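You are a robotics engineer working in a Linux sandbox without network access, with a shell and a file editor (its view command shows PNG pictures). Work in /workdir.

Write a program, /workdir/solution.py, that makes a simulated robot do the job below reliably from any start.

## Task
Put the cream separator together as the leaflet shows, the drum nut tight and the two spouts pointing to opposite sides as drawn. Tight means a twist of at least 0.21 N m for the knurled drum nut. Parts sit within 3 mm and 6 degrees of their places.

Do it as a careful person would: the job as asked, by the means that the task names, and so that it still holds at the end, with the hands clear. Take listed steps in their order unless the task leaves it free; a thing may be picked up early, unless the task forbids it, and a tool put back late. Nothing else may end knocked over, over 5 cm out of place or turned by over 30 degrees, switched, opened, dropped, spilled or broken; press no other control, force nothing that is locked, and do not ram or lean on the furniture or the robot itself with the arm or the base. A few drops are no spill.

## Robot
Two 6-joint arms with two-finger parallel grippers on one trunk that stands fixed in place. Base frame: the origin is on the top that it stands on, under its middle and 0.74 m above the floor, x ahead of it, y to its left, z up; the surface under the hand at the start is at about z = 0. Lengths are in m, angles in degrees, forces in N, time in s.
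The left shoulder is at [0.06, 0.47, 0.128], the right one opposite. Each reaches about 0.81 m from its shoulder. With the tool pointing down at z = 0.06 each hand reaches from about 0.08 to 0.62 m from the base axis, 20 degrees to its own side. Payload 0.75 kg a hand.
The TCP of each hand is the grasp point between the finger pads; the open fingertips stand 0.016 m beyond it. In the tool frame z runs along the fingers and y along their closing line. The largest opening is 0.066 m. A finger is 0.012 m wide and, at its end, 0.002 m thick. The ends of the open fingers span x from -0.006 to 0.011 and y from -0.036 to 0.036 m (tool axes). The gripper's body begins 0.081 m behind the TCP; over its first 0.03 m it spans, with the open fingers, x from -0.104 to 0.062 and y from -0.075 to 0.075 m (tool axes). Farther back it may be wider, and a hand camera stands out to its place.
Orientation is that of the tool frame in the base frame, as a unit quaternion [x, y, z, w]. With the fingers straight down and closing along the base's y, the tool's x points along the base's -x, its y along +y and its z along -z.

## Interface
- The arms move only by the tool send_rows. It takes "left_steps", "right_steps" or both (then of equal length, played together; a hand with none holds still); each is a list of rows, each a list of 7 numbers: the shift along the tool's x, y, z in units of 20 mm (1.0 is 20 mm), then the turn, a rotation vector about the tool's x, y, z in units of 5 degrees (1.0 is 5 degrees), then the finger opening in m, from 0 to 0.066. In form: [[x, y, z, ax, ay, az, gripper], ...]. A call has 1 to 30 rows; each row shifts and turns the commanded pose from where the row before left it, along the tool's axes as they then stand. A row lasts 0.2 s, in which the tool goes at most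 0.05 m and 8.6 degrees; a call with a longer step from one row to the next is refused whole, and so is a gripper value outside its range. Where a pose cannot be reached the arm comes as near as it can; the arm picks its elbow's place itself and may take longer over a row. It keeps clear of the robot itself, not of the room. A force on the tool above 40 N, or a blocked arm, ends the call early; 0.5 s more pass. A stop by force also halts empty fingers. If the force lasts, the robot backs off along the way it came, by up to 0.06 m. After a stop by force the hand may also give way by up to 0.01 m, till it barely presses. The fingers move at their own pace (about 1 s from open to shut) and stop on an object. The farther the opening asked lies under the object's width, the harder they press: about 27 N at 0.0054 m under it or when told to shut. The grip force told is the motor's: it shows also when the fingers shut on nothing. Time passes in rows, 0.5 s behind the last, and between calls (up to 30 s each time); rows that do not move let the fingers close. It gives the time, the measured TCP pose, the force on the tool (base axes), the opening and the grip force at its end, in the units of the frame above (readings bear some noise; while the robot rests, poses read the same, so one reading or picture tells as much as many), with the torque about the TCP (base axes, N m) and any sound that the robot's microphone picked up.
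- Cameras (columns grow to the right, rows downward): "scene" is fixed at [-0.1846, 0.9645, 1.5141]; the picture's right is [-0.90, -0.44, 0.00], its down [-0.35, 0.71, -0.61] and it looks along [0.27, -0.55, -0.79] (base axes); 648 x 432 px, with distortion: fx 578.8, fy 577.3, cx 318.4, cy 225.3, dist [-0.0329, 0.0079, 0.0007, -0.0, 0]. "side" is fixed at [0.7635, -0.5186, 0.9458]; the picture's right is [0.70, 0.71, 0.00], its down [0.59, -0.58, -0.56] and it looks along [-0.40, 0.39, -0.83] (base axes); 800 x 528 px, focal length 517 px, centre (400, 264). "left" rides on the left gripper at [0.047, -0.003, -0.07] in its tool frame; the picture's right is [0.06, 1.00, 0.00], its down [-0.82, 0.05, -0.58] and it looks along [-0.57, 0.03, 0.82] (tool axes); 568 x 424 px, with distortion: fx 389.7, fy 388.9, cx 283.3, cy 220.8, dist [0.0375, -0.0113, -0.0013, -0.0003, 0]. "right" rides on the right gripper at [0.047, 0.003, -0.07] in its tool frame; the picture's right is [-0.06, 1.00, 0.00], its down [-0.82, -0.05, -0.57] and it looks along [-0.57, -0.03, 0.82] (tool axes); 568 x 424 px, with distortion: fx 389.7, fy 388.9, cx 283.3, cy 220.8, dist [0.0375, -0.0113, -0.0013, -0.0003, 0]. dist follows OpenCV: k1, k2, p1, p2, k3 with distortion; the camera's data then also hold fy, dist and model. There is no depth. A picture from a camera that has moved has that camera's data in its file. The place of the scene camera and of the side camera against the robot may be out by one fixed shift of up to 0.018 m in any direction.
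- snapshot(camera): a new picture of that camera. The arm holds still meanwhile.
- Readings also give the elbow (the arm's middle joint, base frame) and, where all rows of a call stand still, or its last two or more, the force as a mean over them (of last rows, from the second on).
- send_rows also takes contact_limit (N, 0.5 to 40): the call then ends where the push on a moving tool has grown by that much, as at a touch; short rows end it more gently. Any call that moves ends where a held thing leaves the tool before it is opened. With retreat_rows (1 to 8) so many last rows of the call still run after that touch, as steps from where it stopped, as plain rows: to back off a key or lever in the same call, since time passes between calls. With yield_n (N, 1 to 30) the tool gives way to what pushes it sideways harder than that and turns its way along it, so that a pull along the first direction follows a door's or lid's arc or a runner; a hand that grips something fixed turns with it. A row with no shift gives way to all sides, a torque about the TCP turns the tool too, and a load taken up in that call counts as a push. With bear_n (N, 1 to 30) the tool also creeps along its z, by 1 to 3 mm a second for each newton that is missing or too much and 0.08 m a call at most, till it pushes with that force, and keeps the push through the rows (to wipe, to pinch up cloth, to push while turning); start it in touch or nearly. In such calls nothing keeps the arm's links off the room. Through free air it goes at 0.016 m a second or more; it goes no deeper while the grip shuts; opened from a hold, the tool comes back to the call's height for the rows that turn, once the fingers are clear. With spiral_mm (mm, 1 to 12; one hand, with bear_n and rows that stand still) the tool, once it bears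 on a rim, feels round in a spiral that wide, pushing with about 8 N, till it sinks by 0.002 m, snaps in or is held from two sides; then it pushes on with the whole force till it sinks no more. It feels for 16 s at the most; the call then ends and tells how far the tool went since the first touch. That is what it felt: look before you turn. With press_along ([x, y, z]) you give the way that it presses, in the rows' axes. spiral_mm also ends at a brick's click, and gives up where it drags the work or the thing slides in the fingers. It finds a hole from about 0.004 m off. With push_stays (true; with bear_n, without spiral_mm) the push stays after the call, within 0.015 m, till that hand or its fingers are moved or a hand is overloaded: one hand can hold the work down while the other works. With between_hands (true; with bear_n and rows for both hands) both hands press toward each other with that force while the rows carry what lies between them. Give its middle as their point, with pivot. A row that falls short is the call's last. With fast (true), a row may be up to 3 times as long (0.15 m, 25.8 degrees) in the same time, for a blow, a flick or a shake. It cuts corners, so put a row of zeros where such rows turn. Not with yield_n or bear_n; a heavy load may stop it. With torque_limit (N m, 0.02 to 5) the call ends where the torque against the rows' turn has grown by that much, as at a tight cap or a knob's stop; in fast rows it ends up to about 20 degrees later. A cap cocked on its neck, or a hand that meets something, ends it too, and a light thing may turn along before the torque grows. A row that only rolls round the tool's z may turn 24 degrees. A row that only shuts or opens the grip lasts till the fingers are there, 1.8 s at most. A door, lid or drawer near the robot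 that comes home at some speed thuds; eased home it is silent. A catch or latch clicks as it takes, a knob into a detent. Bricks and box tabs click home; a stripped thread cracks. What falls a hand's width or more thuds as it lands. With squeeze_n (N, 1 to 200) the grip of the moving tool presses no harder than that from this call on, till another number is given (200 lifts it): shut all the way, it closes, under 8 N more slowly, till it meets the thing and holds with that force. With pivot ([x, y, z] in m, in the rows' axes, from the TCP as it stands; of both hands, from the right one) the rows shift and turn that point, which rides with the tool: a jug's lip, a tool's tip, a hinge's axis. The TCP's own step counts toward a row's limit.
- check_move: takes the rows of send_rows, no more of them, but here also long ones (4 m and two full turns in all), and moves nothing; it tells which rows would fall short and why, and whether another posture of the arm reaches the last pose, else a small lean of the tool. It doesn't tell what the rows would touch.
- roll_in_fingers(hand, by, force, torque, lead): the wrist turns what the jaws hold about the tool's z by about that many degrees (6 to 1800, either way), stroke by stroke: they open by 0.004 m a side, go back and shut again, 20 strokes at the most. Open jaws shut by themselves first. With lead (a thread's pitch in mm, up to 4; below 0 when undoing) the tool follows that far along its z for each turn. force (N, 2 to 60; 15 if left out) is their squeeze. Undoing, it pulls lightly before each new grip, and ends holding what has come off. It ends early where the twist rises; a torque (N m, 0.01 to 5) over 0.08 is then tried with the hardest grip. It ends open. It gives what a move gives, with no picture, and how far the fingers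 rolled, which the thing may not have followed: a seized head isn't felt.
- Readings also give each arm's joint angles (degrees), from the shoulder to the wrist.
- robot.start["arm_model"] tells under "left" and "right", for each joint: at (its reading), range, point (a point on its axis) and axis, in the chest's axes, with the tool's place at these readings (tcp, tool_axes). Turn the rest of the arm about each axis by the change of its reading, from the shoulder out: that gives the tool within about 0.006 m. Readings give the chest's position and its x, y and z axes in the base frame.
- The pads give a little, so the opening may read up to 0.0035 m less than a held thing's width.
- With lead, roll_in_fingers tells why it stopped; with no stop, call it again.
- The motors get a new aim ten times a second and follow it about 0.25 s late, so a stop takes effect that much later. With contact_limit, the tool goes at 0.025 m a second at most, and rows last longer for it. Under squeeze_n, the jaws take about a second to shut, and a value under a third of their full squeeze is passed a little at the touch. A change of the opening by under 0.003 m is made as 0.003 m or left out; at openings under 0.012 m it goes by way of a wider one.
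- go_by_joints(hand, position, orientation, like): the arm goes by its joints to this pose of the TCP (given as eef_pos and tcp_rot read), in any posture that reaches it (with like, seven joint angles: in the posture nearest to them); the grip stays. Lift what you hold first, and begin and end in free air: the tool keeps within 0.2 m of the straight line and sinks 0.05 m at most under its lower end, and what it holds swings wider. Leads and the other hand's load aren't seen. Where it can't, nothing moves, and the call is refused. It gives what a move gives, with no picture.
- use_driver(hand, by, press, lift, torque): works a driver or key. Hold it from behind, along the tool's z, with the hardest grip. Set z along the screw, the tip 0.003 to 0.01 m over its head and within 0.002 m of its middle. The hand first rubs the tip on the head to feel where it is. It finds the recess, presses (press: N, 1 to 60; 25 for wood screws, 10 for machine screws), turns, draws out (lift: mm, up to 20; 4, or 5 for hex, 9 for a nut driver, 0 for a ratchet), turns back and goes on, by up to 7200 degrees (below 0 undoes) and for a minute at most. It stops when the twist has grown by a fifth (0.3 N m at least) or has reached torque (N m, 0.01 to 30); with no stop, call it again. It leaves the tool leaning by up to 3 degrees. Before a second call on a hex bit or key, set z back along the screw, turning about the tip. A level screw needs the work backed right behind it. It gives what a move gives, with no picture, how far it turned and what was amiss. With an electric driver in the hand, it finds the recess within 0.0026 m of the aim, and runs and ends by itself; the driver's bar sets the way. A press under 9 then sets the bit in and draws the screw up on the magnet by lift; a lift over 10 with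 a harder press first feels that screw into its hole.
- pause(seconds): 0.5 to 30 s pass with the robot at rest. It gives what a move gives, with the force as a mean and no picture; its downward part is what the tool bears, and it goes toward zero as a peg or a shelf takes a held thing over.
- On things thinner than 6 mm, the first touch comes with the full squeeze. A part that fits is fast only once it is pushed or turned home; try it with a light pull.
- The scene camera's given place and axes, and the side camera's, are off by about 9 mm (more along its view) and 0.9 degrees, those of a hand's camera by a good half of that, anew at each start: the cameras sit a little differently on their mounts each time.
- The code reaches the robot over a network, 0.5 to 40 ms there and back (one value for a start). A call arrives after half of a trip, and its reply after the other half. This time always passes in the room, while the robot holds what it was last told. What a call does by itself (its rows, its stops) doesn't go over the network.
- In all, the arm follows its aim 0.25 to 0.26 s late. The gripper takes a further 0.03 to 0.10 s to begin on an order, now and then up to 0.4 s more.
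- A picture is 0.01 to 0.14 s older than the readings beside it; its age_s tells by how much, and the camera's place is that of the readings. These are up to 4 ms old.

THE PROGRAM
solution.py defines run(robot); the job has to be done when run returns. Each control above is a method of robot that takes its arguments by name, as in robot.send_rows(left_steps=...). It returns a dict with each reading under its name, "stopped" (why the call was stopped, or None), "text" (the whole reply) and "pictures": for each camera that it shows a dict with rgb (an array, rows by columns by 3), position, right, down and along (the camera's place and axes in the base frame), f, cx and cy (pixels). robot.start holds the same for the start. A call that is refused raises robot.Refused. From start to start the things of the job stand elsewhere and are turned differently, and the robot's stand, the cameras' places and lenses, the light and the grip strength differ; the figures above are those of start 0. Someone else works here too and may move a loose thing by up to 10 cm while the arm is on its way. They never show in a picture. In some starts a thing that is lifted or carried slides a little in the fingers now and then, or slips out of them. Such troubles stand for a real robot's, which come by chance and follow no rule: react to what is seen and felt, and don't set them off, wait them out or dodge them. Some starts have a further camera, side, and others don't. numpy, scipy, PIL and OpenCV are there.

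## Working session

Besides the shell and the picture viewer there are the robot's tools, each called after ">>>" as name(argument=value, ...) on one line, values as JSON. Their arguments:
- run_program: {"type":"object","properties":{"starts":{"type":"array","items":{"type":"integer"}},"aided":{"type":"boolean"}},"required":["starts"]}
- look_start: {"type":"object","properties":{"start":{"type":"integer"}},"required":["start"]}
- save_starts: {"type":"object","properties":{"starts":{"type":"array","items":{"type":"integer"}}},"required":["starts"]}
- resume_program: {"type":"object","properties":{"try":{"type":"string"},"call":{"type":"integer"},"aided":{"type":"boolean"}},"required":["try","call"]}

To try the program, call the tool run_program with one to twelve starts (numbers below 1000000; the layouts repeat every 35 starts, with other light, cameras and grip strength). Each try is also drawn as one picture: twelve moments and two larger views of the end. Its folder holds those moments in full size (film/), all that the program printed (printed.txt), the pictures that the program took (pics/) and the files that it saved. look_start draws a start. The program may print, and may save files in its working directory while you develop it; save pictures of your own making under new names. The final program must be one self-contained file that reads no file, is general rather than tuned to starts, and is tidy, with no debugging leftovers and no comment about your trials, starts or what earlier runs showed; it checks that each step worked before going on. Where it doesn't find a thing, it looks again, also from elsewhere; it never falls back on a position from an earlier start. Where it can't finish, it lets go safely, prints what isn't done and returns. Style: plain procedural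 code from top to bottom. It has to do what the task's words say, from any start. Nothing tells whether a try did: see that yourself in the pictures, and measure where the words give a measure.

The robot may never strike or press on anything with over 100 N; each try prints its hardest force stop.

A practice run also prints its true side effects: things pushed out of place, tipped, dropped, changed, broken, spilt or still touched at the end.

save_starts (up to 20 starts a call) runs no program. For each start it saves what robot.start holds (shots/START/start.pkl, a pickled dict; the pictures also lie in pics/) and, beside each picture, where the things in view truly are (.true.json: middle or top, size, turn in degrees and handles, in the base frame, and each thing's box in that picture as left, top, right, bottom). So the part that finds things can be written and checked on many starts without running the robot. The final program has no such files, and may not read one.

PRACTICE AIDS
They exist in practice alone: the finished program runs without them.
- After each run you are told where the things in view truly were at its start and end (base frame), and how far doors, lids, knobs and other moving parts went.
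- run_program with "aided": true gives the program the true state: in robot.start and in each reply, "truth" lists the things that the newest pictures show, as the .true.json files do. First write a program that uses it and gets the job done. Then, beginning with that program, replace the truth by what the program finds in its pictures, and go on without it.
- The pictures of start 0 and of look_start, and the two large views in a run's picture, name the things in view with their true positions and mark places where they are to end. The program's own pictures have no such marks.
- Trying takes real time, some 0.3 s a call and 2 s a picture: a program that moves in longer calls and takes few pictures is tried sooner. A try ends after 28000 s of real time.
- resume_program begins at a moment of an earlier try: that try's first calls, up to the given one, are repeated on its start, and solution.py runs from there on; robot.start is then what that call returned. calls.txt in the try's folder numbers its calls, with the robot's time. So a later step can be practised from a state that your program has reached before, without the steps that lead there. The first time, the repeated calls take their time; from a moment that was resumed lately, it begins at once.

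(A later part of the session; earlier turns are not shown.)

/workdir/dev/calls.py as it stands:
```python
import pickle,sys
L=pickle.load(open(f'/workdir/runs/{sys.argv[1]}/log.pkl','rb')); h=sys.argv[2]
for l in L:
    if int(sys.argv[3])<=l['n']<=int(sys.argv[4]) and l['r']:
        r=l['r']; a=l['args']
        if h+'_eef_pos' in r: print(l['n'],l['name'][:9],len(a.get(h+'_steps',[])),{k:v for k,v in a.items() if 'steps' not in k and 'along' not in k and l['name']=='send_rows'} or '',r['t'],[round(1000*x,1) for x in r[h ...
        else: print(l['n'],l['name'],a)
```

>>> run_program(starts=[72,73,74,75,76,77,78,79,80,81,82,83])

```text
start 72: the program ran to its end; ended at 1334 s after 483 calls; force stops 0; side effects: none; picture: runs/025_start72/film.png
truly, at the start (base frame, m): drum bottom middle [0.506, 0.004, 0.05], turned -6.0 degrees; drum seal middle [0.222, 0.03, 0.018], turned -93.0 degrees; milk distributor middle [0.183, 0.17, 0.027], turned -50.0 degrees; cone disc middle [0.237, 0.429, 0.028], turned -83.0 degrees; cone disc middle [0.247, 0.35, 0.028], turned -83.0 degrees; cone disc middle [0.256, 0.271, 0.028], turned -83.0 degrees; cone disc middle [0.316, 0.439, 0.028], turned -83.0 degrees; cone disc middle [0.326, 0.36, 0.028], turned -83.0 degrees; cone disc middle [0.335, 0.28, 0.028], turned -83.0 degrees; cone disc middle [0.396, 0.448, 0.028], turned -83.0 degrees; cone disc middle [0.405, 0.369, 0.028], turned -83.0 degrees; brass top disc middle [0.415, 0.29, 0.032], turned -83.0 degrees; drum hood middle [0.603, 0.313, 0.031], turned -59.0 degrees; skim milk spout middle [0.188, -0.125, 0.034], turned 8.0 degrees; cream spout middle [0.405, -0.167, 0.027], turned -113.0 degrees; float chamber middle [0.186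, -0.279, 0.019], turned -159.0 degrees
truly, at the end (base frame, m): drum bottom middle [0.41, 0.03, 0.117], turned 0.0 degrees; drum seal middle [0.41, 0.03, 0.09], turned -161.0 degrees; milk distributor middle [0.41, 0.03, 0.118], turned -23.0 degrees; cone disc middle [0.41, 0.03, 0.103], turned -83.0 degrees; cone disc middle [0.251, 0.272, 0.028], turned -25.0 degrees; cone disc middle [0.252, 0.273, 0.032], turned -112.0 degrees; cone disc middle [0.309, 0.441, 0.028], turned -82.0 degrees; cone disc middle [0.32, 0.362, 0.028], turned -82.0 degrees; cone disc middle [0.33, 0.283, 0.028], turned -82.0 degrees; cone disc middle [0.388, 0.451, 0.028], turned -83.0 degrees; cone disc middle [0.399, 0.372, 0.028], turned -82.0 degrees; brass top disc middle [0.409, 0.293, 0.032], turned -82.0 degrees; drum hood middle [0.603, 0.313, 0.031], turned -59.0 degrees; skim milk spout middle [0.188, -0.125, 0.034], turned 8.0 degrees; cream spout middle [0.405, -0.167, 0.027], turned -113.0 degrees; float chamber middle [0.186, -0.279, 0.019], turned -159.0 degrees
Stopped, since a place is out of reach. Not done: disc, top disc, hood, nut, skim spout, cream spout, chamber, float, bowl, tap.
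calls 483 t 1333.8 cpu 573 steps 4

start 73: the program ran to its end; ended at 1295 s after 697 calls; force stops 0; side effects: none; picture: runs/025_start73/film.png
truly, at the start (base frame, m): drum bottom middle [0.4, 0.128, 0.05], turned -123.0 degrees; drum seal middle [0.287, 0.095, 0.018], turned -121.0 degrees; milk distributor middle [0.155, 0.056, 0.027], turned 83.0 degrees; cone disc middle [0.285, 0.487, 0.028], turned -109.0 degrees; cone disc middle [0.26, 0.411, 0.028], turned -109.0 degrees; cone disc middle [0.234, 0.335, 0.028], turned -109.0 degrees; cone disc middle [0.361, 0.461, 0.028], turned -109.0 degrees; cone disc middle [0.335, 0.385, 0.028], turned -109.0 degrees; cone disc middle [0.31, 0.309, 0.028], turned -109.0 degrees; cone disc middle [0.437, 0.436, 0.028], turned -109.0 degrees; cone disc middle [0.411, 0.36, 0.028], turned -109.0 degrees; brass top disc middle [0.386, 0.284, 0.032], turned -109.0 degrees; drum hood middle [0.523, -0.014, 0.031], turned -104.0 degrees; skim milk spout middle [0.185, -0.189, 0.034], turned -176.0 degrees; cream spout middle [0.384, -0.186, 0.027], turned 92.0 degrees; float chamber middle [0.34, -0.34, 0.019], turned 93.0 degrees
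truly, at the end (base frame, m): drum seal middle [0.411, 0.03, 0.09], turned -72.0 degrees; milk distributor middle [0.41, 0.03, 0.118], turned 106.0 degrees; cone disc middle [0.41, 0.031, 0.109], turned -131.0 degrees; cone disc middle [0.41, 0.031, 0.106], turned -77.0 degrees; cone disc middle [0.41, 0.031, 0.102], turned -88.0 degrees; cone disc middle [0.41, 0.03, 0.119], turned -152.0 degrees; cone disc middle [0.41, 0.03, 0.116], turned -177.0 degrees; cone disc middle [0.41, 0.031, 0.113], turned -104.0 degrees; cone disc middle [0.41, 0.03, 0.126], turned -149.0 degrees; cone disc middle [0.41, 0.03, 0.123], turned -103.0 degrees; brass top disc middle [0.41, 0.03, 0.134], turned -130.0 degrees; drum hood middle [0.41, 0.03, 0.123], turned -110.0 degrees; skim milk spout middle [0.411, 0.062, 0.099], turned 88.0 degrees; cream spout middle [0.41, -0.004, 0.151], turned -90.0 degrees; float chamber middle [0.41, 0.029, 0.19], turned 73.0 degrees; milk float middle [0.41, 0.03, 0.195], turned -126.0 degrees
The cream separator is put together.
calls 697 t 1294.7 cpu 145 steps 20

start 74: the program ran to its end; ended at 1204 s after 652 calls; force stops 0; side effects: none; picture: runs/025_start74/film.png
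truly, at the start (base frame, m): drum bottom middle [0.133, -0.048, 0.05], turned 146.0 degrees; drum seal middle [0.363, 0.035, 0.018], turned -80.0 degrees; milk distributor middle [0.263, -0.022, 0.027], turned -148.0 degrees; cone disc middle [0.255, 0.384, 0.028], turned -110.0 degrees; cone disc middle [0.228, 0.309, 0.028], turned -110.0 degrees; cone disc middle [0.201, 0.234, 0.028], turned -110.0 degrees; cone disc middle [0.331, 0.357, 0.028], turned -110.0 degrees; cone disc middle [0.304, 0.282, 0.028], turned -110.0 degrees; cone disc middle [0.276, 0.207, 0.028], turned -110.0 degrees; cone disc middle [0.406, 0.33, 0.028], turned -110.0 degrees; cone disc middle [0.379, 0.255, 0.028], turned -110.0 degrees; brass top disc middle [0.352, 0.18, 0.032], turned -110.0 degrees; drum hood middle [0.498, 0.033, 0.031], turned -91.0 degrees; skim milk spout middle [0.163, -0.216, 0.034], turned -11.0 degrees; cream spout middle [0.46, -0.314, 0.027], turned -92.0 degrees; float chamber middle [0.225, -0.366, 0.019], turned 174.0 degrees
truly, at the end (base frame, m): drum bottom middle [0.41, -0.07, 0.117], turned 85.0 degrees; drum seal middle [0.41, -0.07, 0.09], turned -95.0 degrees; milk distributor middle [0.41, -0.07, 0.118], turned -168.0 degrees; cone disc middle [0.41, -0.07, 0.109], turned -82.0 degrees; cone disc middle [0.41, -0.07, 0.106], turned 140.0 degrees; cone disc middle [0.41, -0.07, 0.102], turned 174.0 degrees; cone disc middle [0.41, -0.07, 0.119], turned -69.0 degrees; cone disc middle [0.41, -0.07, 0.116], turned -162.0 degrees; cone disc middle [0.41, -0.07, 0.113], turned 124.0 degrees; cone disc middle [0.41, -0.07, 0.126], turned -67.0 degrees; cone disc middle [0.411, -0.07, 0.123], turned -81.0 degrees; brass top disc middle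 [0.41, -0.07, 0.134], turned -160.0 degrees; drum hood middle [0.41, -0.071, 0.123], turned -122.0 degrees; skim milk spout middle [0.411, -0.037, 0.099], turned 91.0 degrees; cream spout middle [0.413, -0.102, 0.151], turned -89.0 degrees; float chamber middle [0.412, -0.07, 0.19], turned -131.0 degrees
The cream separator is put together.
calls 652 t 1203.7 cpu 101 steps 20

start 75: the program ran to its end; ended at 1217 s after 665 calls; force stops 0; side effects: none; picture: runs/025_start75/film.png
truly, at the start (base frame, m): drum bottom middle [0.237, 0.256, 0.05], turned -135.0 degrees; drum seal middle [0.262, -0.077, 0.018], turned -106.0 degrees; milk distributor middle [0.334, 0.027, 0.027], turned 85.0 degrees; cone disc middle [0.36, 0.33, 0.028], turned -90.0 degrees; cone disc middle [0.36, 0.25, 0.028], turned -90.0 degrees; cone disc middle [0.359, 0.17, 0.028], turned -90.0 degrees; cone disc middle [0.44, 0.33, 0.028], turned -90.0 degrees; cone disc middle [0.44, 0.25, 0.028], turned -90.0 degrees; cone disc middle [0.439, 0.17, 0.028], turned -90.0 degrees; cone disc middle [0.52, 0.329, 0.028], turned -90.0 degrees; cone disc middle [0.52, 0.249, 0.028], turned -90.0 degrees; brass top disc middle [0.519, 0.169, 0.032], turned -90.0 degrees; drum hood middle [0.499, -0.019, 0.031], turned -86.0 degrees; skim milk spout middle [0.246, -0.264, 0.034], turned -33.0 degrees; cream spout middle [0.456, -0.29, 0.027], turned -94.0 degrees; float chamber middle [0.244, -0.527, 0.019], turned 161.0 degrees
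truly, at the end (base frame, m): drum bottom middle [0.41, -0.07, 0.117], turned 86.0 degrees; drum seal middle [0.41, -0.07, 0.09], turned -156.0 degrees; milk distributor middle [0.41, -0.07, 0.118], turned 69.0 degrees; cone disc middle [0.41, -0.07, 0.109], turned -96.0 degrees; cone disc middle [0.41, -0.069, 0.106], turned -166.0 degrees; cone disc middle [0.41, -0.07, 0.102], turned 172.0 degrees; cone disc middle [0.41, -0.07, 0.119], turned -76.0 degrees; cone disc middle [0.41, -0.069, 0.116], turned -164.0 degrees; cone disc middle [0.41, -0.07, 0.113], turned 130.0 degrees; cone disc middle [0.41, -0.07, 0.126], turned -61.0 degrees; cone disc middle [0.41, -0.07, 0.123], turned -152.0 degrees; brass top disc middle [0.41, -0.07, 0.134], turned -136.0 degrees; drum hood middle [0.41, -0.07, 0.123], turned -58.0 degrees; skim milk spout middle [0.41, -0.037, 0.099], turned 89.0 degrees; cream spout middle [0.409, -0.103, 0.152], turned -91.0 degrees; float chamber middle [0.409, -0.07, 0.19], turned -68.0 degrees
The cream separator is put together.
calls 665 t 1216.8 cpu 105 steps 20

start 76: the program ran to its end; ended at 1186 s after 652 calls; force stops 0; side effects: none; picture: runs/025_start76/film.png
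truly, at the start (base frame, m): drum bottom middle [0.501, -0.032, 0.05], turned 131.0 degrees; drum seal middle [0.295, -0.086, 0.018], turned -60.0 degrees; milk distributor middle [0.137, -0.095, 0.027], turned 55.0 degrees; cone disc middle [0.284, 0.333, 0.028], turned -92.0 degrees; cone disc middle [0.281, 0.253, 0.028], turned -92.0 degrees; cone disc middle [0.278, 0.173, 0.028], turned -92.0 degrees; cone disc middle [0.364, 0.33, 0.028], turned -92.0 degrees; cone disc middle [0.361, 0.25, 0.028], turned -92.0 degrees; cone disc middle [0.358, 0.17, 0.028], turned -92.0 degrees; cone disc middle [0.444, 0.327, 0.028], turned -92.0 degrees; cone disc middle [0.441, 0.248, 0.028], turned -92.0 degrees; brass top disc middle [0.438, 0.168, 0.032], turned -92.0 degrees; drum hood middle [0.515, 0.074, 0.031], turned 22.0 degrees; skim milk spout middle [0.166, -0.235, 0.034], turned -3.0 degrees; cream spout middle [0.364, -0.294, 0.027], turned 88.0 degrees; float chamber middle [0.269, -0.489, 0.019], turned 51.0 degrees
truly, at the end (base frame, m): drum bottom middle [0.41, -0.07, 0.117], turned 176.0 degrees; drum seal middle [0.41, -0.07, 0.09], turned 97.0 degrees; milk distributor middle [0.41, -0.07, 0.118], turned 23.0 degrees; cone disc middle [0.411, -0.07, 0.109], turned -87.0 degrees; cone disc middle [0.41, -0.07, 0.106], turned -169.0 degrees; cone disc middle [0.411, -0.071, 0.102], turned -129.0 degrees; cone disc middle [0.41, -0.07, 0.119], turned -77.0 degrees; cone disc middle [0.41, -0.071, 0.116], turned -168.0 degrees; cone disc middle [0.41, -0.071, 0.113], turned 131.0 degrees; cone disc middle [0.41, -0.07, 0.123], turned -77.0 degrees; brass top disc middle [0.411, -0.07, 0.134], turned -138.0 degrees; drum hood middle [0.41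, -0.07, 0.123], turned 21.0 degrees; skim milk spout middle [0.41, -0.038, 0.099], turned 91.0 degrees; cream spout middle [0.41, -0.102, 0.151], turned -89.0 degrees; float chamber middle [0.409, -0.07, 0.19], turned 69.0 degrees; milk float middle [0.409, -0.069, 0.195], turned -43.0 degrees
The cream separator is put together.
calls 652 t 1185.6 cpu 109 steps 20

start 77: the program ran to its end; ended at 1151 s after 639 calls; force stops 0; side effects: none; picture: runs/025_start77/film.png
truly, at the start (base frame, m): drum bottom middle [0.262, 0.094, 0.05], turned 35.0 degrees; drum seal middle [0.26, -0.052, 0.018], turned -106.0 degrees; milk distributor middle [0.196, 0.193, 0.027], turned 14.0 degrees; cone disc middle [0.373, 0.367, 0.028], turned -86.0 degrees; cone disc middle [0.379, 0.287, 0.028], turned -86.0 degrees; cone disc middle [0.384, 0.207, 0.028], turned -86.0 degrees; cone disc middle [0.453, 0.372, 0.028], turned -86.0 degrees; cone disc middle [0.459, 0.292, 0.028], turned -86.0 degrees; cone disc middle [0.464, 0.213, 0.028], turned -86.0 degrees; cone disc middle [0.533, 0.378, 0.028], turned -86.0 degrees; cone disc middle [0.538, 0.298, 0.028], turned -86.0 degrees; brass top disc middle [0.544, 0.218, 0.032], turned -86.0 degrees; drum hood middle [0.359, 0.025, 0.031], turned -179.0 degrees; skim milk spout middle [0.244, -0.255, 0.034], turned 108.0 degrees; cream spout middle [0.415, -0.287, 0.027], turned -73.0 degrees; float chamber middle [0.335, -0.506, 0.019], turned 6.0 degrees
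truly, at the end (base frame, m): drum bottom middle [0.41, -0.07, 0.117], turned -4.0 degrees; drum seal middle [0.409, -0.07, 0.09], turned -144.0 degrees; milk distributor middle [0.41, -0.07, 0.118], turned -18.0 degrees; cone disc middle [0.41, -0.071, 0.102], turned -93.0 degrees; cone disc middle [0.41, -0.07, 0.113], turned -72.0 degrees; cone disc middle [0.41, -0.071, 0.116], turned 136.0 degrees; cone disc middle [0.41, -0.07, 0.123], turned -70.0 degrees; cone disc middle [0.41, -0.071, 0.126], turned -44.0 degrees; brass top disc middle [0.41, -0.07, 0.134], turned -135.0 degrees; drum hood middle [0.41, -0.07, 0.123], turned -166.0 degrees; skim milk spout middle [0.412, -0.038, 0.099], turned 88.0 degrees; cream spout middle [0.41, -0.103, 0.151], turned -90.0 degrees; float chamber middle [0.409, -0.07, 0.19], turned 108.0 degrees; milk float middle [0.409, -0.07, 0.195], turned 166.0 degrees; milk bowl middle [0.409, -0.071, 0.239], turned 104.0 degrees; outlet stopper middle [0.408, -0.071, 0.255], turned -9.0 degrees
The cream separator is put together.
calls 639 t 1150.7 cpu 103 steps 20

start 78: the program ran to its end; ended at 1194 s after 659 calls; force stops 0; side effects: none; picture: runs/025_start78/film.png
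truly, at the start (base frame, m): drum bottom middle [0.114, -0.087, 0.05], turned 54.0 degrees; drum seal middle [0.281, -0.114, 0.018], turned -117.0 degrees; milk distributor middle [0.42, 0.065, 0.027], turned 11.0 degrees; cone disc middle [0.382, 0.36, 0.028], turned -98.0 degrees; cone disc middle [0.371, 0.281, 0.028], turned -98.0 degrees; cone disc middle [0.36, 0.202, 0.028], turned -98.0 degrees; cone disc middle [0.461, 0.349, 0.028], turned -98.0 degrees; cone disc middle [0.45, 0.27, 0.028], turned -98.0 degrees; cone disc middle [0.439, 0.191, 0.028], turned -98.0 degrees; cone disc middle [0.54, 0.339, 0.028], turned -98.0 degrees; cone disc middle [0.529, 0.259, 0.028], turned -98.0 degrees; brass top disc middle [0.518, 0.18, 0.032], turned -98.0 degrees; drum hood middle [0.512, -0.082, 0.031], turned -173.0 degrees; skim milk spout middle [0.32, -0.273, 0.034], turned -90.0 degrees; cream spout middle [0.451, -0.266, 0.027], turned -97.0 degrees; float chamber middle [0.421, -0.5, 0.019], turned 113.0 degrees
truly, at the end (base frame, m): drum bottom middle [0.41, -0.07, 0.117], turned -4.0 degrees; drum seal middle [0.41, -0.069, 0.09], turned -162.0 degrees; milk distributor middle [0.41, -0.07, 0.118], turned 11.0 degrees; cone disc middle [0.41, -0.07, 0.109], turned -88.0 degrees; cone disc middle [0.41, -0.07, 0.106], turned -161.0 degrees; cone disc middle [0.41, -0.07, 0.102], turned -176.0 degrees; cone disc middle [0.41, -0.07, 0.119], turned -73.0 degrees; cone disc middle [0.41, -0.07, 0.116], turned 139.0 degrees; cone disc middle [0.41, -0.07, 0.113], turned -178.0 degrees; cone disc middle [0.41, -0.07, 0.126], turned -70.0 degrees; cone disc middle [0.41, -0.07, 0.123], turned -163.0 degrees; brass top disc middle [0.41, -0.07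, 0.134], turned -113.0 degrees; drum hood middle [0.41, -0.07, 0.123], turned 156.0 degrees; skim milk spout middle [0.411, -0.038, 0.099], turned 89.0 degrees; cream spout middle [0.41, -0.103, 0.151], turned -93.0 degrees; float chamber middle [0.411, -0.07, 0.19], turned -178.0 degrees
The cream separator is put together.
calls 659 t 1193.7 cpu 99 steps 20

start 79: the program ran to its end; ended at 1196 s after 649 calls; force stops 0; side effects: none; picture: runs/025_start79/film.png
truly, at the start (base frame, m): drum bottom middle [0.203, -0.142, 0.05], turned -4.0 degrees; drum seal middle [0.304, -0.051, 0.018], turned -106.0 degrees; milk distributor middle [0.129, 0.152, 0.027], turned 1.0 degrees; cone disc middle [0.329, 0.282, 0.028], turned -76.0 degrees; cone disc middle [0.349, 0.204, 0.028], turned -76.0 degrees; cone disc middle [0.368, 0.127, 0.028], turned -76.0 degrees; cone disc middle [0.406, 0.302, 0.028], turned -76.0 degrees; cone disc middle [0.426, 0.224, 0.028], turned -76.0 degrees; cone disc middle [0.446, 0.147, 0.028], turned -76.0 degrees; cone disc middle [0.484, 0.321, 0.028], turned -76.0 degrees; cone disc middle [0.504, 0.244, 0.028], turned -76.0 degrees; brass top disc middle [0.523, 0.166, 0.032], turned -76.0 degrees; drum hood middle [0.506, -0.007, 0.031], turned 130.0 degrees; skim milk spout middle [0.327, -0.244, 0.034], turned -89.0 degrees; cream spout middle [0.455, -0.268, 0.027], turned -90.0 degrees; float chamber middle [0.289, -0.474, 0.019], turned -130.0 degrees
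truly, at the end (base frame, m): drum bottom middle [0.41, -0.07, 0.117], turned -95.0 degrees; drum seal middle [0.41, -0.07, 0.09], turned -152.0 degrees; milk distributor middle [0.41, -0.07, 0.118], turned -46.0 degrees; cone disc middle [0.41, -0.07, 0.102], turned -142.0 degrees; cone disc middle [0.41, -0.071, 0.106], turned -139.0 degrees; cone disc middle [0.41, -0.07, 0.109], turned -93.0 degrees; cone disc middle [0.41, -0.07, 0.113], turned -74.0 degrees; cone disc middle [0.411, -0.07, 0.116], turned -78.0 degrees; cone disc middle [0.41, -0.07, 0.119], turned -77.0 degrees; cone disc middle [0.41, -0.07, 0.123], turned -51.0 degrees; cone disc middle [0.411, -0.07, 0.126], turned -137.0 degrees; brass top disc middle [0.41, -0.07, 0.134], turned -91.0 degrees; drum hood middle [0.41, -0.07, 0.123], turned 130.0 degrees; skim milk spout middle [0.411, -0.037, 0.099], turned 89.0 degrees; cream spout middle [0.408, -0.101, 0.151], turned -92.0 degrees; float chamber middle [0.409, -0.069, 0.19], turned -59.0 degrees
The cream separator is put together.
calls 649 t 1195.5 cpu 98 steps 20

start 80: the program ran to its end; ended at 1117 s after 598 calls; force stops 0; side effects: none; picture: runs/025_start80/film.png
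truly, at the start (base frame, m): drum bottom middle [0.509, -0.021, 0.05], turned -19.0 degrees; drum seal middle [0.211, -0.075, 0.018], turned -90.0 degrees; milk distributor middle [0.471, 0.079, 0.027], turned 17.0 degrees; cone disc middle [0.332, 0.326, 0.028], turned -89.0 degrees; cone disc middle [0.333, 0.246, 0.028], turned -89.0 degrees; cone disc middle [0.334, 0.166, 0.028], turned -89.0 degrees; cone disc middle [0.412, 0.327, 0.028], turned -89.0 degrees; cone disc middle [0.413, 0.247, 0.028], turned -89.0 degrees; cone disc middle [0.414, 0.167, 0.028], turned -89.0 degrees; cone disc middle [0.492, 0.328, 0.028], turned -89.0 degrees; cone disc middle [0.493, 0.248, 0.028], turned -89.0 degrees; brass top disc middle [0.494, 0.168, 0.032], turned -89.0 degrees; drum hood middle [0.221, 0.197, 0.031], turned 114.0 degrees; skim milk spout middle [0.223, -0.331, 0.034], turned -90.0 degrees; cream spout middle [0.351, -0.226, 0.027], turned -96.0 degrees; float chamber middle [0.4, -0.587, 0.019], turned 34.0 degrees
truly, at the end (base frame, m): drum bottom middle [0.41, -0.07, 0.117], turned -5.0 degrees; drum seal middle [0.41, -0.07, 0.09], turned -63.0 degrees; milk distributor middle [0.41, -0.07, 0.118], turned 16.0 degrees; cone disc middle [0.409, -0.07, 0.102], turned -92.0 degrees; cone disc middle [0.41, -0.069, 0.106], turned -74.0 degrees; cone disc middle [0.41, -0.07, 0.109], turned -102.0 degrees; cone disc middle [0.41, -0.07, 0.113], turned -74.0 degrees; cone disc middle [0.409, -0.07, 0.116], turned -73.0 degrees; cone disc middle [0.409, -0.07, 0.119], turned 134.0 degrees; cone disc middle [0.41, -0.07, 0.123], turned -60.0 degrees; cone disc middle [0.41, -0.069, 0.126], turned -74.0 degrees; brass top disc middle [0.41,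 -0.07, 0.134], turned -134.0 degrees; drum hood middle [0.41, -0.07, 0.123], turned 82.0 degrees; skim milk spout middle [0.41, -0.036, 0.099], turned 90.0 degrees; cream spout middle [0.411, -0.101, 0.152], turned -89.0 degrees; float chamber middle [0.4, -0.587, 0.019], turned 34.0 degrees
Stopped, since the chamber is out of reach. Not done: chamber, float, bowl, tap.
calls 598 t 1116.7 cpu 220 steps 16

start 81: the program ran to its end; ended at 1167 s after 657 calls; force stops 0; side effects: none; picture: runs/025_start81/film.png
truly, at the start (base frame, m): drum bottom middle [0.242, 0.183, 0.05], turned -93.0 degrees; drum seal middle [0.304, 0.052, 0.018], turned -109.0 degrees; milk distributor middle [0.189, 0.311, 0.027], turned 17.0 degrees; cone disc middle [0.353, 0.341, 0.028], turned -88.0 degrees; cone disc middle [0.355, 0.261, 0.028], turned -88.0 degrees; cone disc middle [0.357, 0.181, 0.028], turned -88.0 degrees; cone disc middle [0.433, 0.343, 0.028], turned -88.0 degrees; cone disc middle [0.435, 0.263, 0.028], turned -88.0 degrees; cone disc middle [0.437, 0.183, 0.028], turned -88.0 degrees; cone disc middle [0.513, 0.345, 0.028], turned -88.0 degrees; cone disc middle [0.515, 0.266, 0.028], turned -88.0 degrees; brass top disc middle [0.517, 0.186, 0.032], turned -88.0 degrees; drum hood middle [0.656, 0.299, 0.031], turned -176.0 degrees; skim milk spout middle [0.219, -0.2, 0.034], turned -3.0 degrees; cream spout middle [0.439, -0.186, 0.027], turned -95.0 degrees; float chamber middle [0.288, -0.38, 0.019], turned 117.0 degrees
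truly, at the end (base frame, m): drum bottom middle [0.41, -0.02, 0.117], turned -95.0 degrees; drum seal middle [0.41, -0.02, 0.09], turned -26.0 degrees; milk distributor middle [0.41, -0.02, 0.118], turned -56.0 degrees; cone disc middle [0.411, -0.02, 0.102], turned -91.0 degrees; cone disc middle [0.41, -0.02, 0.106], turned -94.0 degrees; cone disc middle [0.41, -0.02, 0.109], turned -88.0 degrees; cone disc middle [0.41, -0.02, 0.113], turned -146.0 degrees; cone disc middle [0.411, -0.02, 0.116], turned -132.0 degrees; cone disc middle [0.411, -0.02, 0.119], turned -138.0 degrees; cone disc middle [0.411, -0.02, 0.123], turned -133.0 degrees; cone disc middle [0.41, -0.02, 0.126], turned -122.0 degrees; brass top disc middle [0.411, -0.02, 0.134], turned -116.0 degrees; drum hood middle [0.41, -0.02, 0.123], turned 140.0 degrees; skim milk spout middle [0.409, 0.014, 0.099], turned 91.0 degrees; cream spout middle [0.41, -0.05, 0.151], turned -89.0 degrees; float chamber middle [0.409, -0.017, 0.19], turned 123.0 degrees
The cream separator is put together.
calls 657 t 1167.3 cpu 108 steps 20

start 82: the program ran to its end; ended at 1183 s after 659 calls; force stops 1, the hardest at 42 N; side effects: none; picture: runs/025_start82/film.png
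truly, at the start (base frame, m): drum bottom middle [0.404, -0.093, 0.05], turned 98.0 degrees; drum seal middle [0.138, -0.053, 0.018], turned -89.0 degrees; milk distributor middle [0.226, -0.161, 0.027], turned 172.0 degrees; cone disc middle [0.252, 0.365, 0.028], turned -87.0 degrees; cone disc middle [0.256, 0.285, 0.028], turned -87.0 degrees; cone disc middle [0.26, 0.205, 0.028], turned -87.0 degrees; cone disc middle [0.332, 0.369, 0.028], turned -87.0 degrees; cone disc middle [0.336, 0.289, 0.028], turned -87.0 degrees; cone disc middle [0.34, 0.209, 0.028], turned -87.0 degrees; cone disc middle [0.411, 0.373, 0.028], turned -87.0 degrees; cone disc middle [0.416, 0.293, 0.028], turned -87.0 degrees; brass top disc middle [0.42, 0.214, 0.032], turned -87.0 degrees; drum hood middle [0.397, 0.089, 0.031], turned -62.0 degrees; skim milk spout middle [0.198, -0.331, 0.034], turned -79.0 degrees; cream spout middle [0.34, -0.242, 0.027], turned 91.0 degrees; float chamber middle [0.296, -0.588, 0.019], turned 128.0 degrees
truly, at the end (base frame, m): drum bottom middle [0.31, -0.07, 0.117], turned 176.0 degrees; drum seal middle [0.31, -0.07, 0.09], turned -149.0 degrees; milk distributor middle [0.31, -0.07, 0.118], turned 141.0 degrees; cone disc middle [0.31, -0.07, 0.102], turned 143.0 degrees; cone disc middle [0.31, -0.07, 0.106], turned -96.0 degrees; cone disc middle [0.31, -0.07, 0.109], turned -101.0 degrees; cone disc middle [0.31, -0.07, 0.113], turned -127.0 degrees; cone disc middle [0.31, -0.07, 0.116], turned -112.0 degrees; cone disc middle [0.31, -0.07, 0.119], turned -113.0 degrees; cone disc middle [0.31, -0.07, 0.123], turned -126.0 degrees; cone disc middle [0.31, -0.07, 0.126], turned -126.0 degrees; brass top disc middle [0.31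, -0.07, 0.134], turned -112.0 degrees; drum hood middle [0.309, -0.07, 0.123], turned -69.0 degrees; skim milk spout middle [0.311, -0.037, 0.099], turned 89.0 degrees; cream spout middle [0.31, -0.102, 0.151], turned -91.0 degrees; float chamber middle [0.311, -0.069, 0.19], turned -140.0 degrees
The cream separator is put together.
calls 659 t 1183.4 cpu 98 steps 20

start 83: the program ran to its end; ended at 1552 s after 819 calls; force stops 0; side effects: none; picture: runs/025_start83/film.png
truly, at the start (base frame, m): drum bottom middle [0.142, -0.115, 0.05], turned -118.0 degrees; drum seal middle [0.272, -0.142, 0.018], turned -97.0 degrees; milk distributor middle [0.125, 0.076, 0.027], turned -47.0 degrees; cone disc middle [0.383, 0.335, 0.028], turned -97.0 degrees; cone disc middle [0.374, 0.255, 0.028], turned -97.0 degrees; cone disc middle [0.364, 0.176, 0.028], turned -97.0 degrees; cone disc middle [0.463, 0.325, 0.028], turned -97.0 degrees; cone disc middle [0.453, 0.246, 0.028], turned -97.0 degrees; cone disc middle [0.443, 0.166, 0.028], turned -97.0 degrees; cone disc middle [0.542, 0.315, 0.028], turned -97.0 degrees; cone disc middle [0.532, 0.236, 0.028], turned -97.0 degrees; brass top disc middle [0.523, 0.157, 0.032], turned -97.0 degrees; drum hood middle [0.425, 0.054, 0.031], turned -74.0 degrees; skim milk spout middle [0.265, -0.275, 0.034], turned 165.0 degrees; cream spout middle [0.43, -0.321, 0.027], turned -88.0 degrees; float chamber middle [0.259, -0.425, 0.019], turned -16.0 degrees
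truly, at the end (base frame, m): drum bottom middle [0.41, -0.07, 0.117], turned 176.0 degrees; drum seal middle [0.41, -0.07, 0.09], turned -156.0 degrees; milk distributor middle [0.41, -0.07, 0.118], turned -109.0 degrees; cone disc middle [0.41, -0.07, 0.109], turned -74.0 degrees; cone disc middle [0.41, -0.07, 0.106], turned -168.0 degrees; cone disc middle [0.41, -0.069, 0.102], turned -175.0 degrees; cone disc middle [0.41, -0.07, 0.119], turned -48.0 degrees; cone disc middle [0.41, -0.07, 0.116], turned -159.0 degrees; cone disc middle [0.41, -0.069, 0.113], turned -173.0 degrees; cone disc middle [0.41, -0.07, 0.126], turned -62.0 degrees; cone disc middle [0.41, -0.069, 0.123], turned -161.0 degrees; brass top disc middle [0.41, -0.07, 0.134], turned -128.0 degrees; drum hood middle [0.41, -0.07, 0.123], turned -75.0 degrees; skim milk spout middle [0.41, -0.037, 0.099], turned 89.0 degrees; cream spout middle [0.408, -0.102, 0.151], turned -93.0 degrees; float chamber middle [0.409, -0.07, 0.19], turned -33.0 degrees
The cream separator is put together.
calls 819 t 1552.3 cpu 216 steps 20
```

```bash
cd /workdir; for s in 72 73 74 75 76 77 78 79 80 81 82 83; do r=runs/025_start$s; echo "== $s views $(grep SURVEY $r/notes.txt | awk '{print $4}') nut: $(grep ' NUT' $r/notes.txt | tail -3 | awk '{printf "%s/%s ", $4,$7}') end $(grep 'CHECKPOINT end' $r/notes.txt | awk '{print $7,$9}')"; grep -E 'MISHAP|SOUND|REFUSED|PUT DOWN' $r/notes.txt | cut -c1-130 | head -40; done
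```

```text
== 72 views 30 nut:  end 13:59:29 318
150 286 MISHAP the fingers came down on the disc
161 310 MISHAP the disc is not in the fingers
166 321 MISHAP the disc is not where it was
179 369 MISHAP the disc is not in the fingers
183 374 MISHAP the disc is not where it was
244 509 MISHAP the disc is not in the fingers
250 518 MISHAP the disc does not sit in its place
267 605 MISHAP the disc is not in the fingers
273 613 MISHAP the disc does not sit in its place
299 725   PUT DOWN disc loose [249. 271.  21.] lean 0
310 798 MISHAP the disc is not where it was
333 898   PUT DOWN disc loose [233. 429.  21.] lean 0
359 972 MISHAP the disc does not go in
380 1005 MISHAP the disc does not sit in its place
382 1009 MISHAP the disc is not where it was
415 1105 MISHAP the disc does not sit in its place
447 1222 MISHAP the disc does not sit in its place
471 1312 MISHAP the disc does not go in
475 1317 MISHAP a place is out of reach
475 1317 MISHAP a place is out of reach
475 1317 MISHAP a place is out of reach
475 1317 MISHAP a place is out of reach
481 1330   PUT DOWN disc loose [249. 271.  21.] lean 0
== 73 views 21 nut: 1.43/0.0 0.93/0.0 0.35/0.4  end 14:48:01 282
511 899 MISHAP the skim spout is not in the fingers
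531 942 MISHAP the cream spout is not seen in the hand
541 965 MISHAP the cream spout is not seen in the hand
549 982 MISHAP the cream spout is not seen in the hand
557 999 MISHAP the cream spout is not seen in the hand
568 1040   PUT DOWN cream spout gone [ 420. -150.    0.] lean 0
== 74 views 12 nut: 1.68/0.0 0.99/0.02 0.74/0.32  end 15:05:57 240
== 75 views 18 nut: 1.63/0.0 0.8/0.03 0.34/0.34  end 15:02:19 273
96 202 MISHAP the distributor is not where it was
== 76 views 14 nut: 1.65/0.03 0.87/0.02 0.71/0.46  end 15:37:45 252
161 304 MISHAP the disc does not go in
== 77 views 17 nut: 1.41/0.0 0.95/0.03 0.36/0.43  end 14:38:11 263
509 889 MISHAP the skim spout is not in the fingers
== 78 views 14 nut: 1.48/0.0 0.53/0.02 0.13/0.45  end 14:51:49 251
== 79 views 14 nut: 1.31/0.01 0.9/0.07 0.55/0.34  end 14:53:19 249
== 80 views 30 nut: 1.05/0.0 0.49/0.29 0.46/0.32  end 14:55:25 313
597 1084 MISHAP the chamber is out of reach
597 1084 MISHAP the chamber is out of reach
597 1084 MISHAP the chamber is out of reach
597 1084 MISHAP the chamber is out of reach
597 1084 MISHAP the chamber is out of reach
597 1084 MISHAP the chamber is out of reach
597 1084 MISHAP the chamber is out of reach
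597 1084 MISHAP the chamber is out of reach
597 1084 MISHAP the chamber is out of reach
597 1084 MISHAP the chamber is out of reach
597 1084 MISHAP the chamber is out of reach
597 1084 MISHAP the chamber is out of reach
597 1084 MISHAP the chamber is out of reach
597 1084 MISHAP the chamber is out of reach
597 1084 MISHAP the chamber is out of reach
== 81 views 15 nut: 1.02/0.0 0.36/0.03 0.27/0.36  end 14:54:39 254
524 902 MISHAP stopped in row 6 (right hand): the held thing left the tool
== 82 views 18 nut: 1.18/0.0 0.77/0.03 0.14/0.33  end 14:48:34 270
88 174 MISHAP stopped in row 4 (right hand): the force on the tool passed its limit at 42 N (the readings are from after the stop)
533 937 MISHAP the cream spout is not where it was
537 942 MISHAP the cream spout is not where it was
== 83 views 30 nut: 1.31/0.08 0.96/0.01 0.6/0.39  end 15:41:50 315
198 355 MISHAP the disc does not go in
233 417 MISHAP the disc does not go in
321 574 MISHAP the disc does not go in
336 599 MISHAP the disc does not go in
349 621 MISHAP the disc does not go in
359 637 MISHAP a place is out of reach
365 651   PUT DOWN disc gone [270.  -0.  16.] lean 40
384 716   PUT DOWN disc loose [454. 245.  21.] lean 0
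```

View /workdir/runs/025_start74/film.png

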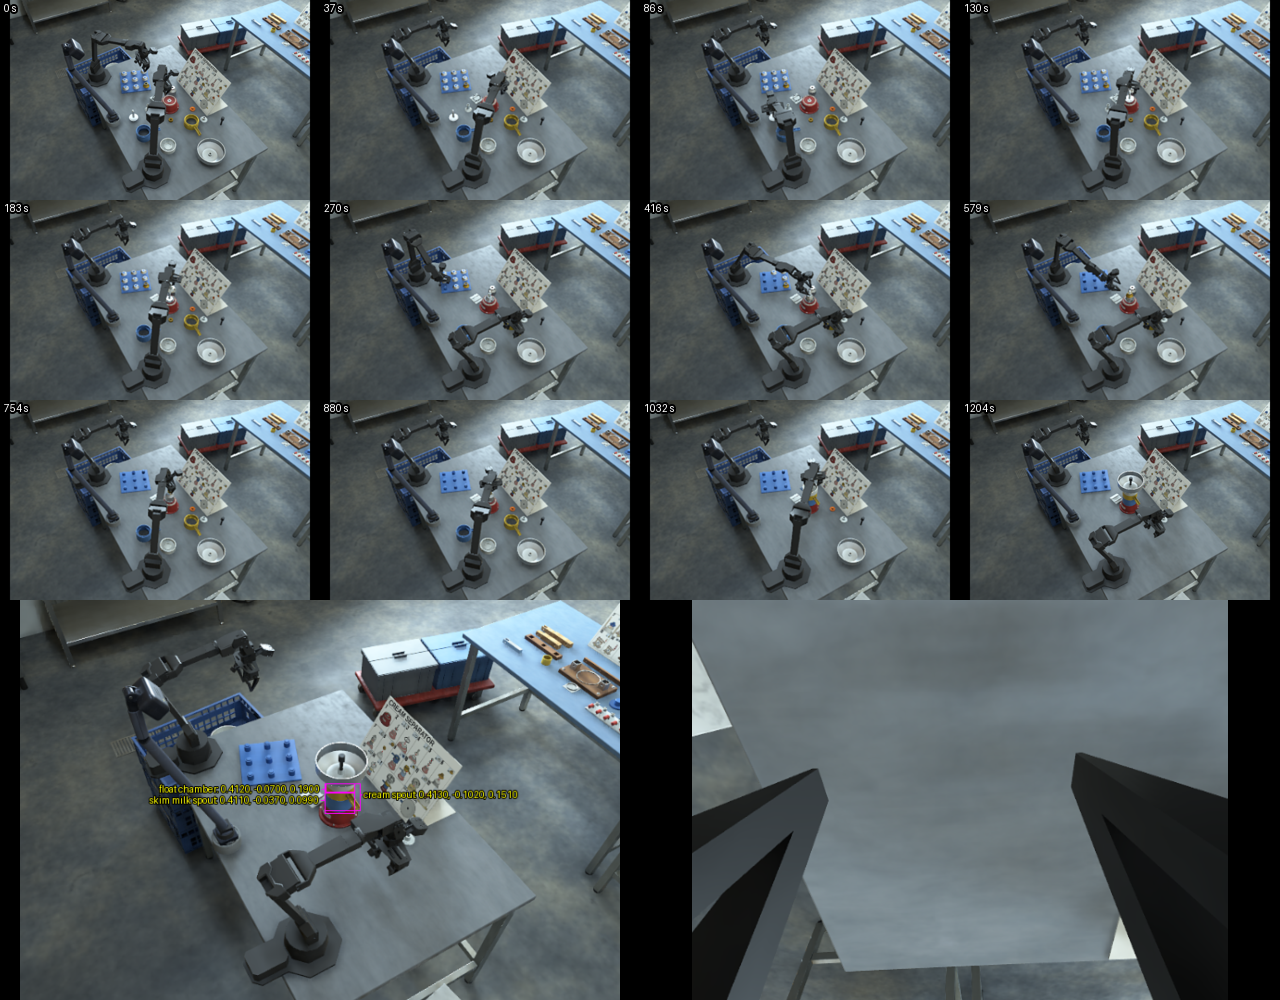

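```bash
cd /workdir && for s in 72 80 83; do grep SURVEY runs/025_start$s/notes.txt | cut -c1-800; done; awk '$1>=128 && $1<=184' runs/025_start72/notes.txt | grep -v CHECK | cut -c1-250; python dev/calls.py 025_start72 left 143 162 | cut -c1-200
```

```text
72 138 SURVEY 30 missing ['tap'] base [406.  29.] h0.7 yaw -0|cream spout [ 414. -138.] h3.1 yaw -113|nut [300. -20.] h6.1|bowl [ 533. -439.] h4.9|holder [ 557. -245.] h4.2|float [372. 150.] h4.2|bottom [502.   3.] h2.7|chamber [ 182. -281.] h3.4|hood [600. 312.] h1.8|top disc [411. 289.] h3.8|disc [322. 359.] h3.5|disc [243. 350.] h3.3|disc [402. 369.] h4.2|disc [252. 270.] h2.5|disc [332. 280.] h3.0|skim spout [ 152. -131.] h4.1 yaw 8|distributor [179. 170.] h4.4|seal [218.  29.] h2.4 yaw -3|disc [233. 430.] h3.7|disc [313. 439.] h2.3|disc [393. 448.] h2.5 leaflet [606.  34.] 0
72 129 SURVEY 30 missing ['chamber'] base [410. -72.] h0.6 yaw -1|holder [ 559. -299.] h4.8|bottom [511. -23.] h3.7|distributor [473.  77.] h3.2|float [ 516. -138.] h2.4|cream spout [ 353. -195.] h2.0 yaw -97|skim spout [ 221. -298.] h1.8|top disc [497. 166.] h3.3|disc [337. 166.] h3.6|disc [417. 246.] h4.8|disc [497. 246.] h3.7|disc [417. 166.] h2.7|disc [417. 326.] h4.4|disc [497. 326.] h3.7|disc [337. 246.] h4.7|hood [224. 197.] h3.6|seal [211. -75.] h3.9 yaw -1|disc [337. 326.] h4.5|nut [ 124. -210.] h3.9|tap [ 481. -434.] h5.9|bowl [ 611. -526.] h4.7|chamber [ 395. -590.] h0.7 leaflet [601. -74.] -1
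70 112 SURVEY 30 missing ['chamber'] base [407. -73.] h0.4 yaw -1|cream spout [ 423. -292.] h3.6 yaw -89|holder [ 555. -301.] h4.7|tap [ 444. -184.] h3.8|seal [ 268. -143.] h1.8 yaw -8|float [ 520. -105.] h2.9|hood [424.  51.] h2.6|skim spout [ 291. -285.] h1.5 yaw 164|top disc [524. 153.] h1.5|disc [535. 233.] h2.0|disc [445. 164.] h1.6|disc [365. 175.] h2.1|disc [456. 243.] h2.4|disc [547. 312.] h2.4|nut [245.  99.] h2.5|disc [376. 254.] h2.4|distributor [124.  78.] h2.6|bottom [ 138. -114.] h1.4|bowl [ 420. -547.] h11.9|disc [387. 334.] h1.8|disc [467. 323.] h1.7|chamber [ 252. -426.] h1.2 leaflet [599. -76.] -1
129 251   settle 3 first [-1.07  1.91 -1.23] end [ 0.58  0.82 -1.18] [0.13 0.25 0.24]
130 253   fingers (0, 20) width 19.1 force 19.4
133 258   view 133 left play [-0.01 -0.01 -0.02 -0.02 -0.01 -0.  ] cream spout:0.96 missed []
133 258   held left q 0.85 share 0.66 change [ 0.8  -0.3  -0.42] [ 0.15  0.09 -0.06] fit-hold [-0.15  0.16  0.27] lean [0.07 0.18] w 19.1
134 261   settle 1 first [-2.31  2.94 14.79] end [-0.35  2.12  3.86] [-0.26  0.17 -0.41]
136 265   settle 1 first [0.56 0.71 0.85] end [-0.2   0.49  0.95] [-0.11 -0.21 -0.14]
137 266   state lower 8.4 [ 0.45  0.2  70.6 ] yaw 23.04 lean [-0.1   0.07] F [8.8, -12.5, 4.1] M [0.17, 0.07, 0.06] w 19.1
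138 267   state lower 5.6 [ 0.7   0.46 66.01] yaw 23.03 lean [-0.05 -0.02] F [5.8, -8.0, 2.6] M [0.15, 0.06, 0.02] w 19.1
139 269   state lower 7.5 [ 0.86  0.36 59.33] yaw 23.04 lean [-0.06  0.17] F [8.3, -11.4, 4.3] M [0.14, 0.08, 0.0] w 19.1
140 271   state lower 53.3 [ 0.01 -0.65  6.91] yaw 23.07 lean [0.09 0.33] F [0.3, -2.9, 2.5] M [0.18, 0.08, 0.01] w 19.1
141 273   state lower 8.4 [ 1.44 -2.02  0.52] yaw 23.09 lean [-0.22  0.71] F [2.4, -2.3, 11.0] M [0.16, 0.15, 0.02] w 19.1
142 274   fingers (34.2,) width 34.2 force 0.1
145 278   view 145 left play [ 0.   -0.01 -0.01 -0.04  0.02 -0.02] base:0.98[ 0.1  0.1 -0.1] cream spout:0.96 holder:0.82 bottom:0.93[ 0.1 -0.2  0.1] seal:0.92[ 0.1 -0.2 -0.4] missed []
145 278 SEAT distributor 0.86 91 [-0.35  0.23 91.42] lean [-0.18  0.2 ] mate [0.03 0.01]
145 278 PLAN disc standing [233. 430.  21.] lean 0 ('left', '', 'tilt', 14, 'place', -52, 'cost', 3.5) cpu 0.22
147 283   view 147 left play [ 0.    0.01  0.06 -0.02  0.02 -0.  ] disc:0.98 disc:0.95 missed []
149 285   view 149 left play [ 0.01  0.    0.05  0.01  0.04 -0.  ] disc:0.97 missed []
150 286 MISHAP the fingers came down on the disc
151 287   fingers (64,) width 66.1 force 0.0
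152 289 PLAN disc standing [233. 429.  21.] lean 0 ('left', '', 'tilt', 14, 'place', -52, 'cost', 3.6) cpu 0.21
154 296   view 154 left play [ 0.   -0.01 -0.    0.02  0.    0.03] disc:0.93 disc:0.95 missed []
156 298   view 156 left play [0.01 0.01 0.03 0.03 0.   0.02] disc:0.91 disc:0.97 missed []
160 307   settle 3 first [-6.68 -0.7   9.99] end [-5.2  -0.08  5.2 ] [0.07 1.25 0.56]
161 310   fingers (0, 14) width 29.0 force 12.8
161 310 MISHAP the disc is not in the fingers
162 311   fingers (64,) width 64.1 force 0.0
163 313 PLAN disc standing [233. 429.  21.] lean 0 ('left', '', 'tilt', 14, 'place', -52, 'cost', 3.8) cpu 0.13
166 321   view 166 left play [-0.07  0.02 -0.16 -0.09 -0.3   0.1 ] disc:0.63 missed ['disc']
166 321   view 166 left play [-0.07  0.02 -0.16 -0.09 -0.3   0.1 ] disc:0.63 missed []
166 321 MISHAP the disc is not where it was
168 325   view 168 left play [-0.02  0.04 -0.1  -0.27 -0.27 -0.  ] disc:0.95 disc:0.78 disc:0.92 disc:0.83 disc:0.96 disc:0.89 missed []
168 325   FALLEN? disc 168 6 [232. 430.  23.] [ 0.46 -0.33  0.82] q0.92 cpu 12.45
170 341   view 170 left play [-0.04 -0.01 -0.14  0.08 -0.2   0.06] disc:0.84 missed []
170 341   FALLEN? disc 170 6 [231. 431.  23.] [ 0.46 -0.34  0.82] q0.88 cpu 10.17
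170 341   FALLEN disc [230.89 431.22  22.97] lean [ 26.35 -19.73] axis [ 0.46 -0.34  0.82] low 8.32
170 341 PLAN disc loose [231. 431.  23.] lean 35 ('left', '', 'tilt', 21, 'place', -52, 'cost', 3.1) cpu 0.13
172 355   view 172 left play [-0.06  0.11 -0.1  -0.19 -0.25 -0.02] disc:0.83 disc:0.52 disc:0.73 disc:0.76 disc:0.74 disc:0.73 missed []
174 357   view 174 left play [-0.02  0.01 -0.17 -0.15 -0.18 -0.03] disc:0.72 disc:0.84 missed []
178 366   settle 3 first [-10.91   2.32   2.66] end [-2.21  0.22  0.3 ] [-0.07  0.55  0.08]
179 369   fingers (0, 14) width 29.3 force 11.7
179 369 MISHAP the disc is not in the fingers
180 371   fingers (64,) width 64.4 force 0.0
181 373 PLAN disc loose [231. 431.  23.] lean 35 ('left', '', 'tilt', 21, 'place', -52, 'cost', 11.1) cpu 0.21
183 374   view 183 left play [ 0.01  0.1  -0.15  0.2  -0.3   0.05] disc:0.76 disc:0.42 disc:0.69 disc:0.85 disc:0.50 disc:0.56 missed []
183 374   view 183 left play [ 0.01  0.1  -0.14  0.2  -0.3   0.05] disc:0.75 disc:0.39 disc:0.69 disc:0.85 disc:0.48 disc:0.56 missed []
183 374 MISHAP the disc is not where it was
143 send_rows 8  276.6 [410.4, 27.7, 186.8] F [-1.7, 0.8, -5.1] w 34.2 0.0 
144 send_rows 5  278.2 [369.3, 77.9, 194.1] F [7.0, -8.0, 2.9] w 66.1 0.0 
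145 snapshot {'camera': 'left'}
146 send_rows 18  283.1 [218.8, 393.6, 98.8] F [4.3, -4.2, 0.5] w 66.1 0.1 
147 snapshot {'camera': 'left'}
148 send_rows 4  284.6 [236.5, 428.7, 62.5] F [0.3, -1.2, 4.9] w 66.1 0.1 
149 snapshot {'camera': 'left'}
150 send_rows 9  286.3 [236.1, 428.5, 48.9] F [0.9, -0.8, 3.2] w 66.1 0.1 
151 send_rows 1 {'squeeze_n': 200} 287.1 [236.0, 428.6, 48.7] F [0.6, 0.5, 3.6] w 66.1 0.0 
152 send_rows 7  289.0 [234.3, 430.4, 93.9] F [1.4, 0.5, -5.8] w 66.1 0.1 
153 send_rows 30  295.9 [259.5, 456.7, 114.7] F [-5.6, -0.7, -2.6] w 66.1 0.0 
154 snapshot {'camera': 'left'}
155 send_rows 5  297.7 [231.5, 427.8, 75.2] F [2.3, 0.7, 3.7] w 66.1 0.1 
156 snapshot {'camera': 'left'}
157 send_rows 12  300.9 [230.0, 428.8, 41.2] F [0.7, -0.6, 3.1] w 66.1 0.1 
158 send_rows 7  302.8 [230.6, 428.5, 39.6] F [2.2, -1.3, 4.0] w 66.1 0.1 
159 send_rows 7  304.7 [231.1, 428.9, 37.9] F [1.2, -0.7, 4.1] w 66.1 0.1 
160 send_rows 7  306.6 [231.5, 429.6, 36.3] F [1.1, -0.9, 3.4] w 66.1 0.0 
161 send_rows 1 {'squeeze_n': 14} 309.5 [231.4, 429.1, 35.1] F [2.8, -1.2, 4.1] w 29.0 12.8 
162 send_rows 1 {'squeeze_n': 200} 311.1 [231.3, 429.2, 35.1] F [0.4, 0.4, -0.5] w 64.1 0.0 
```

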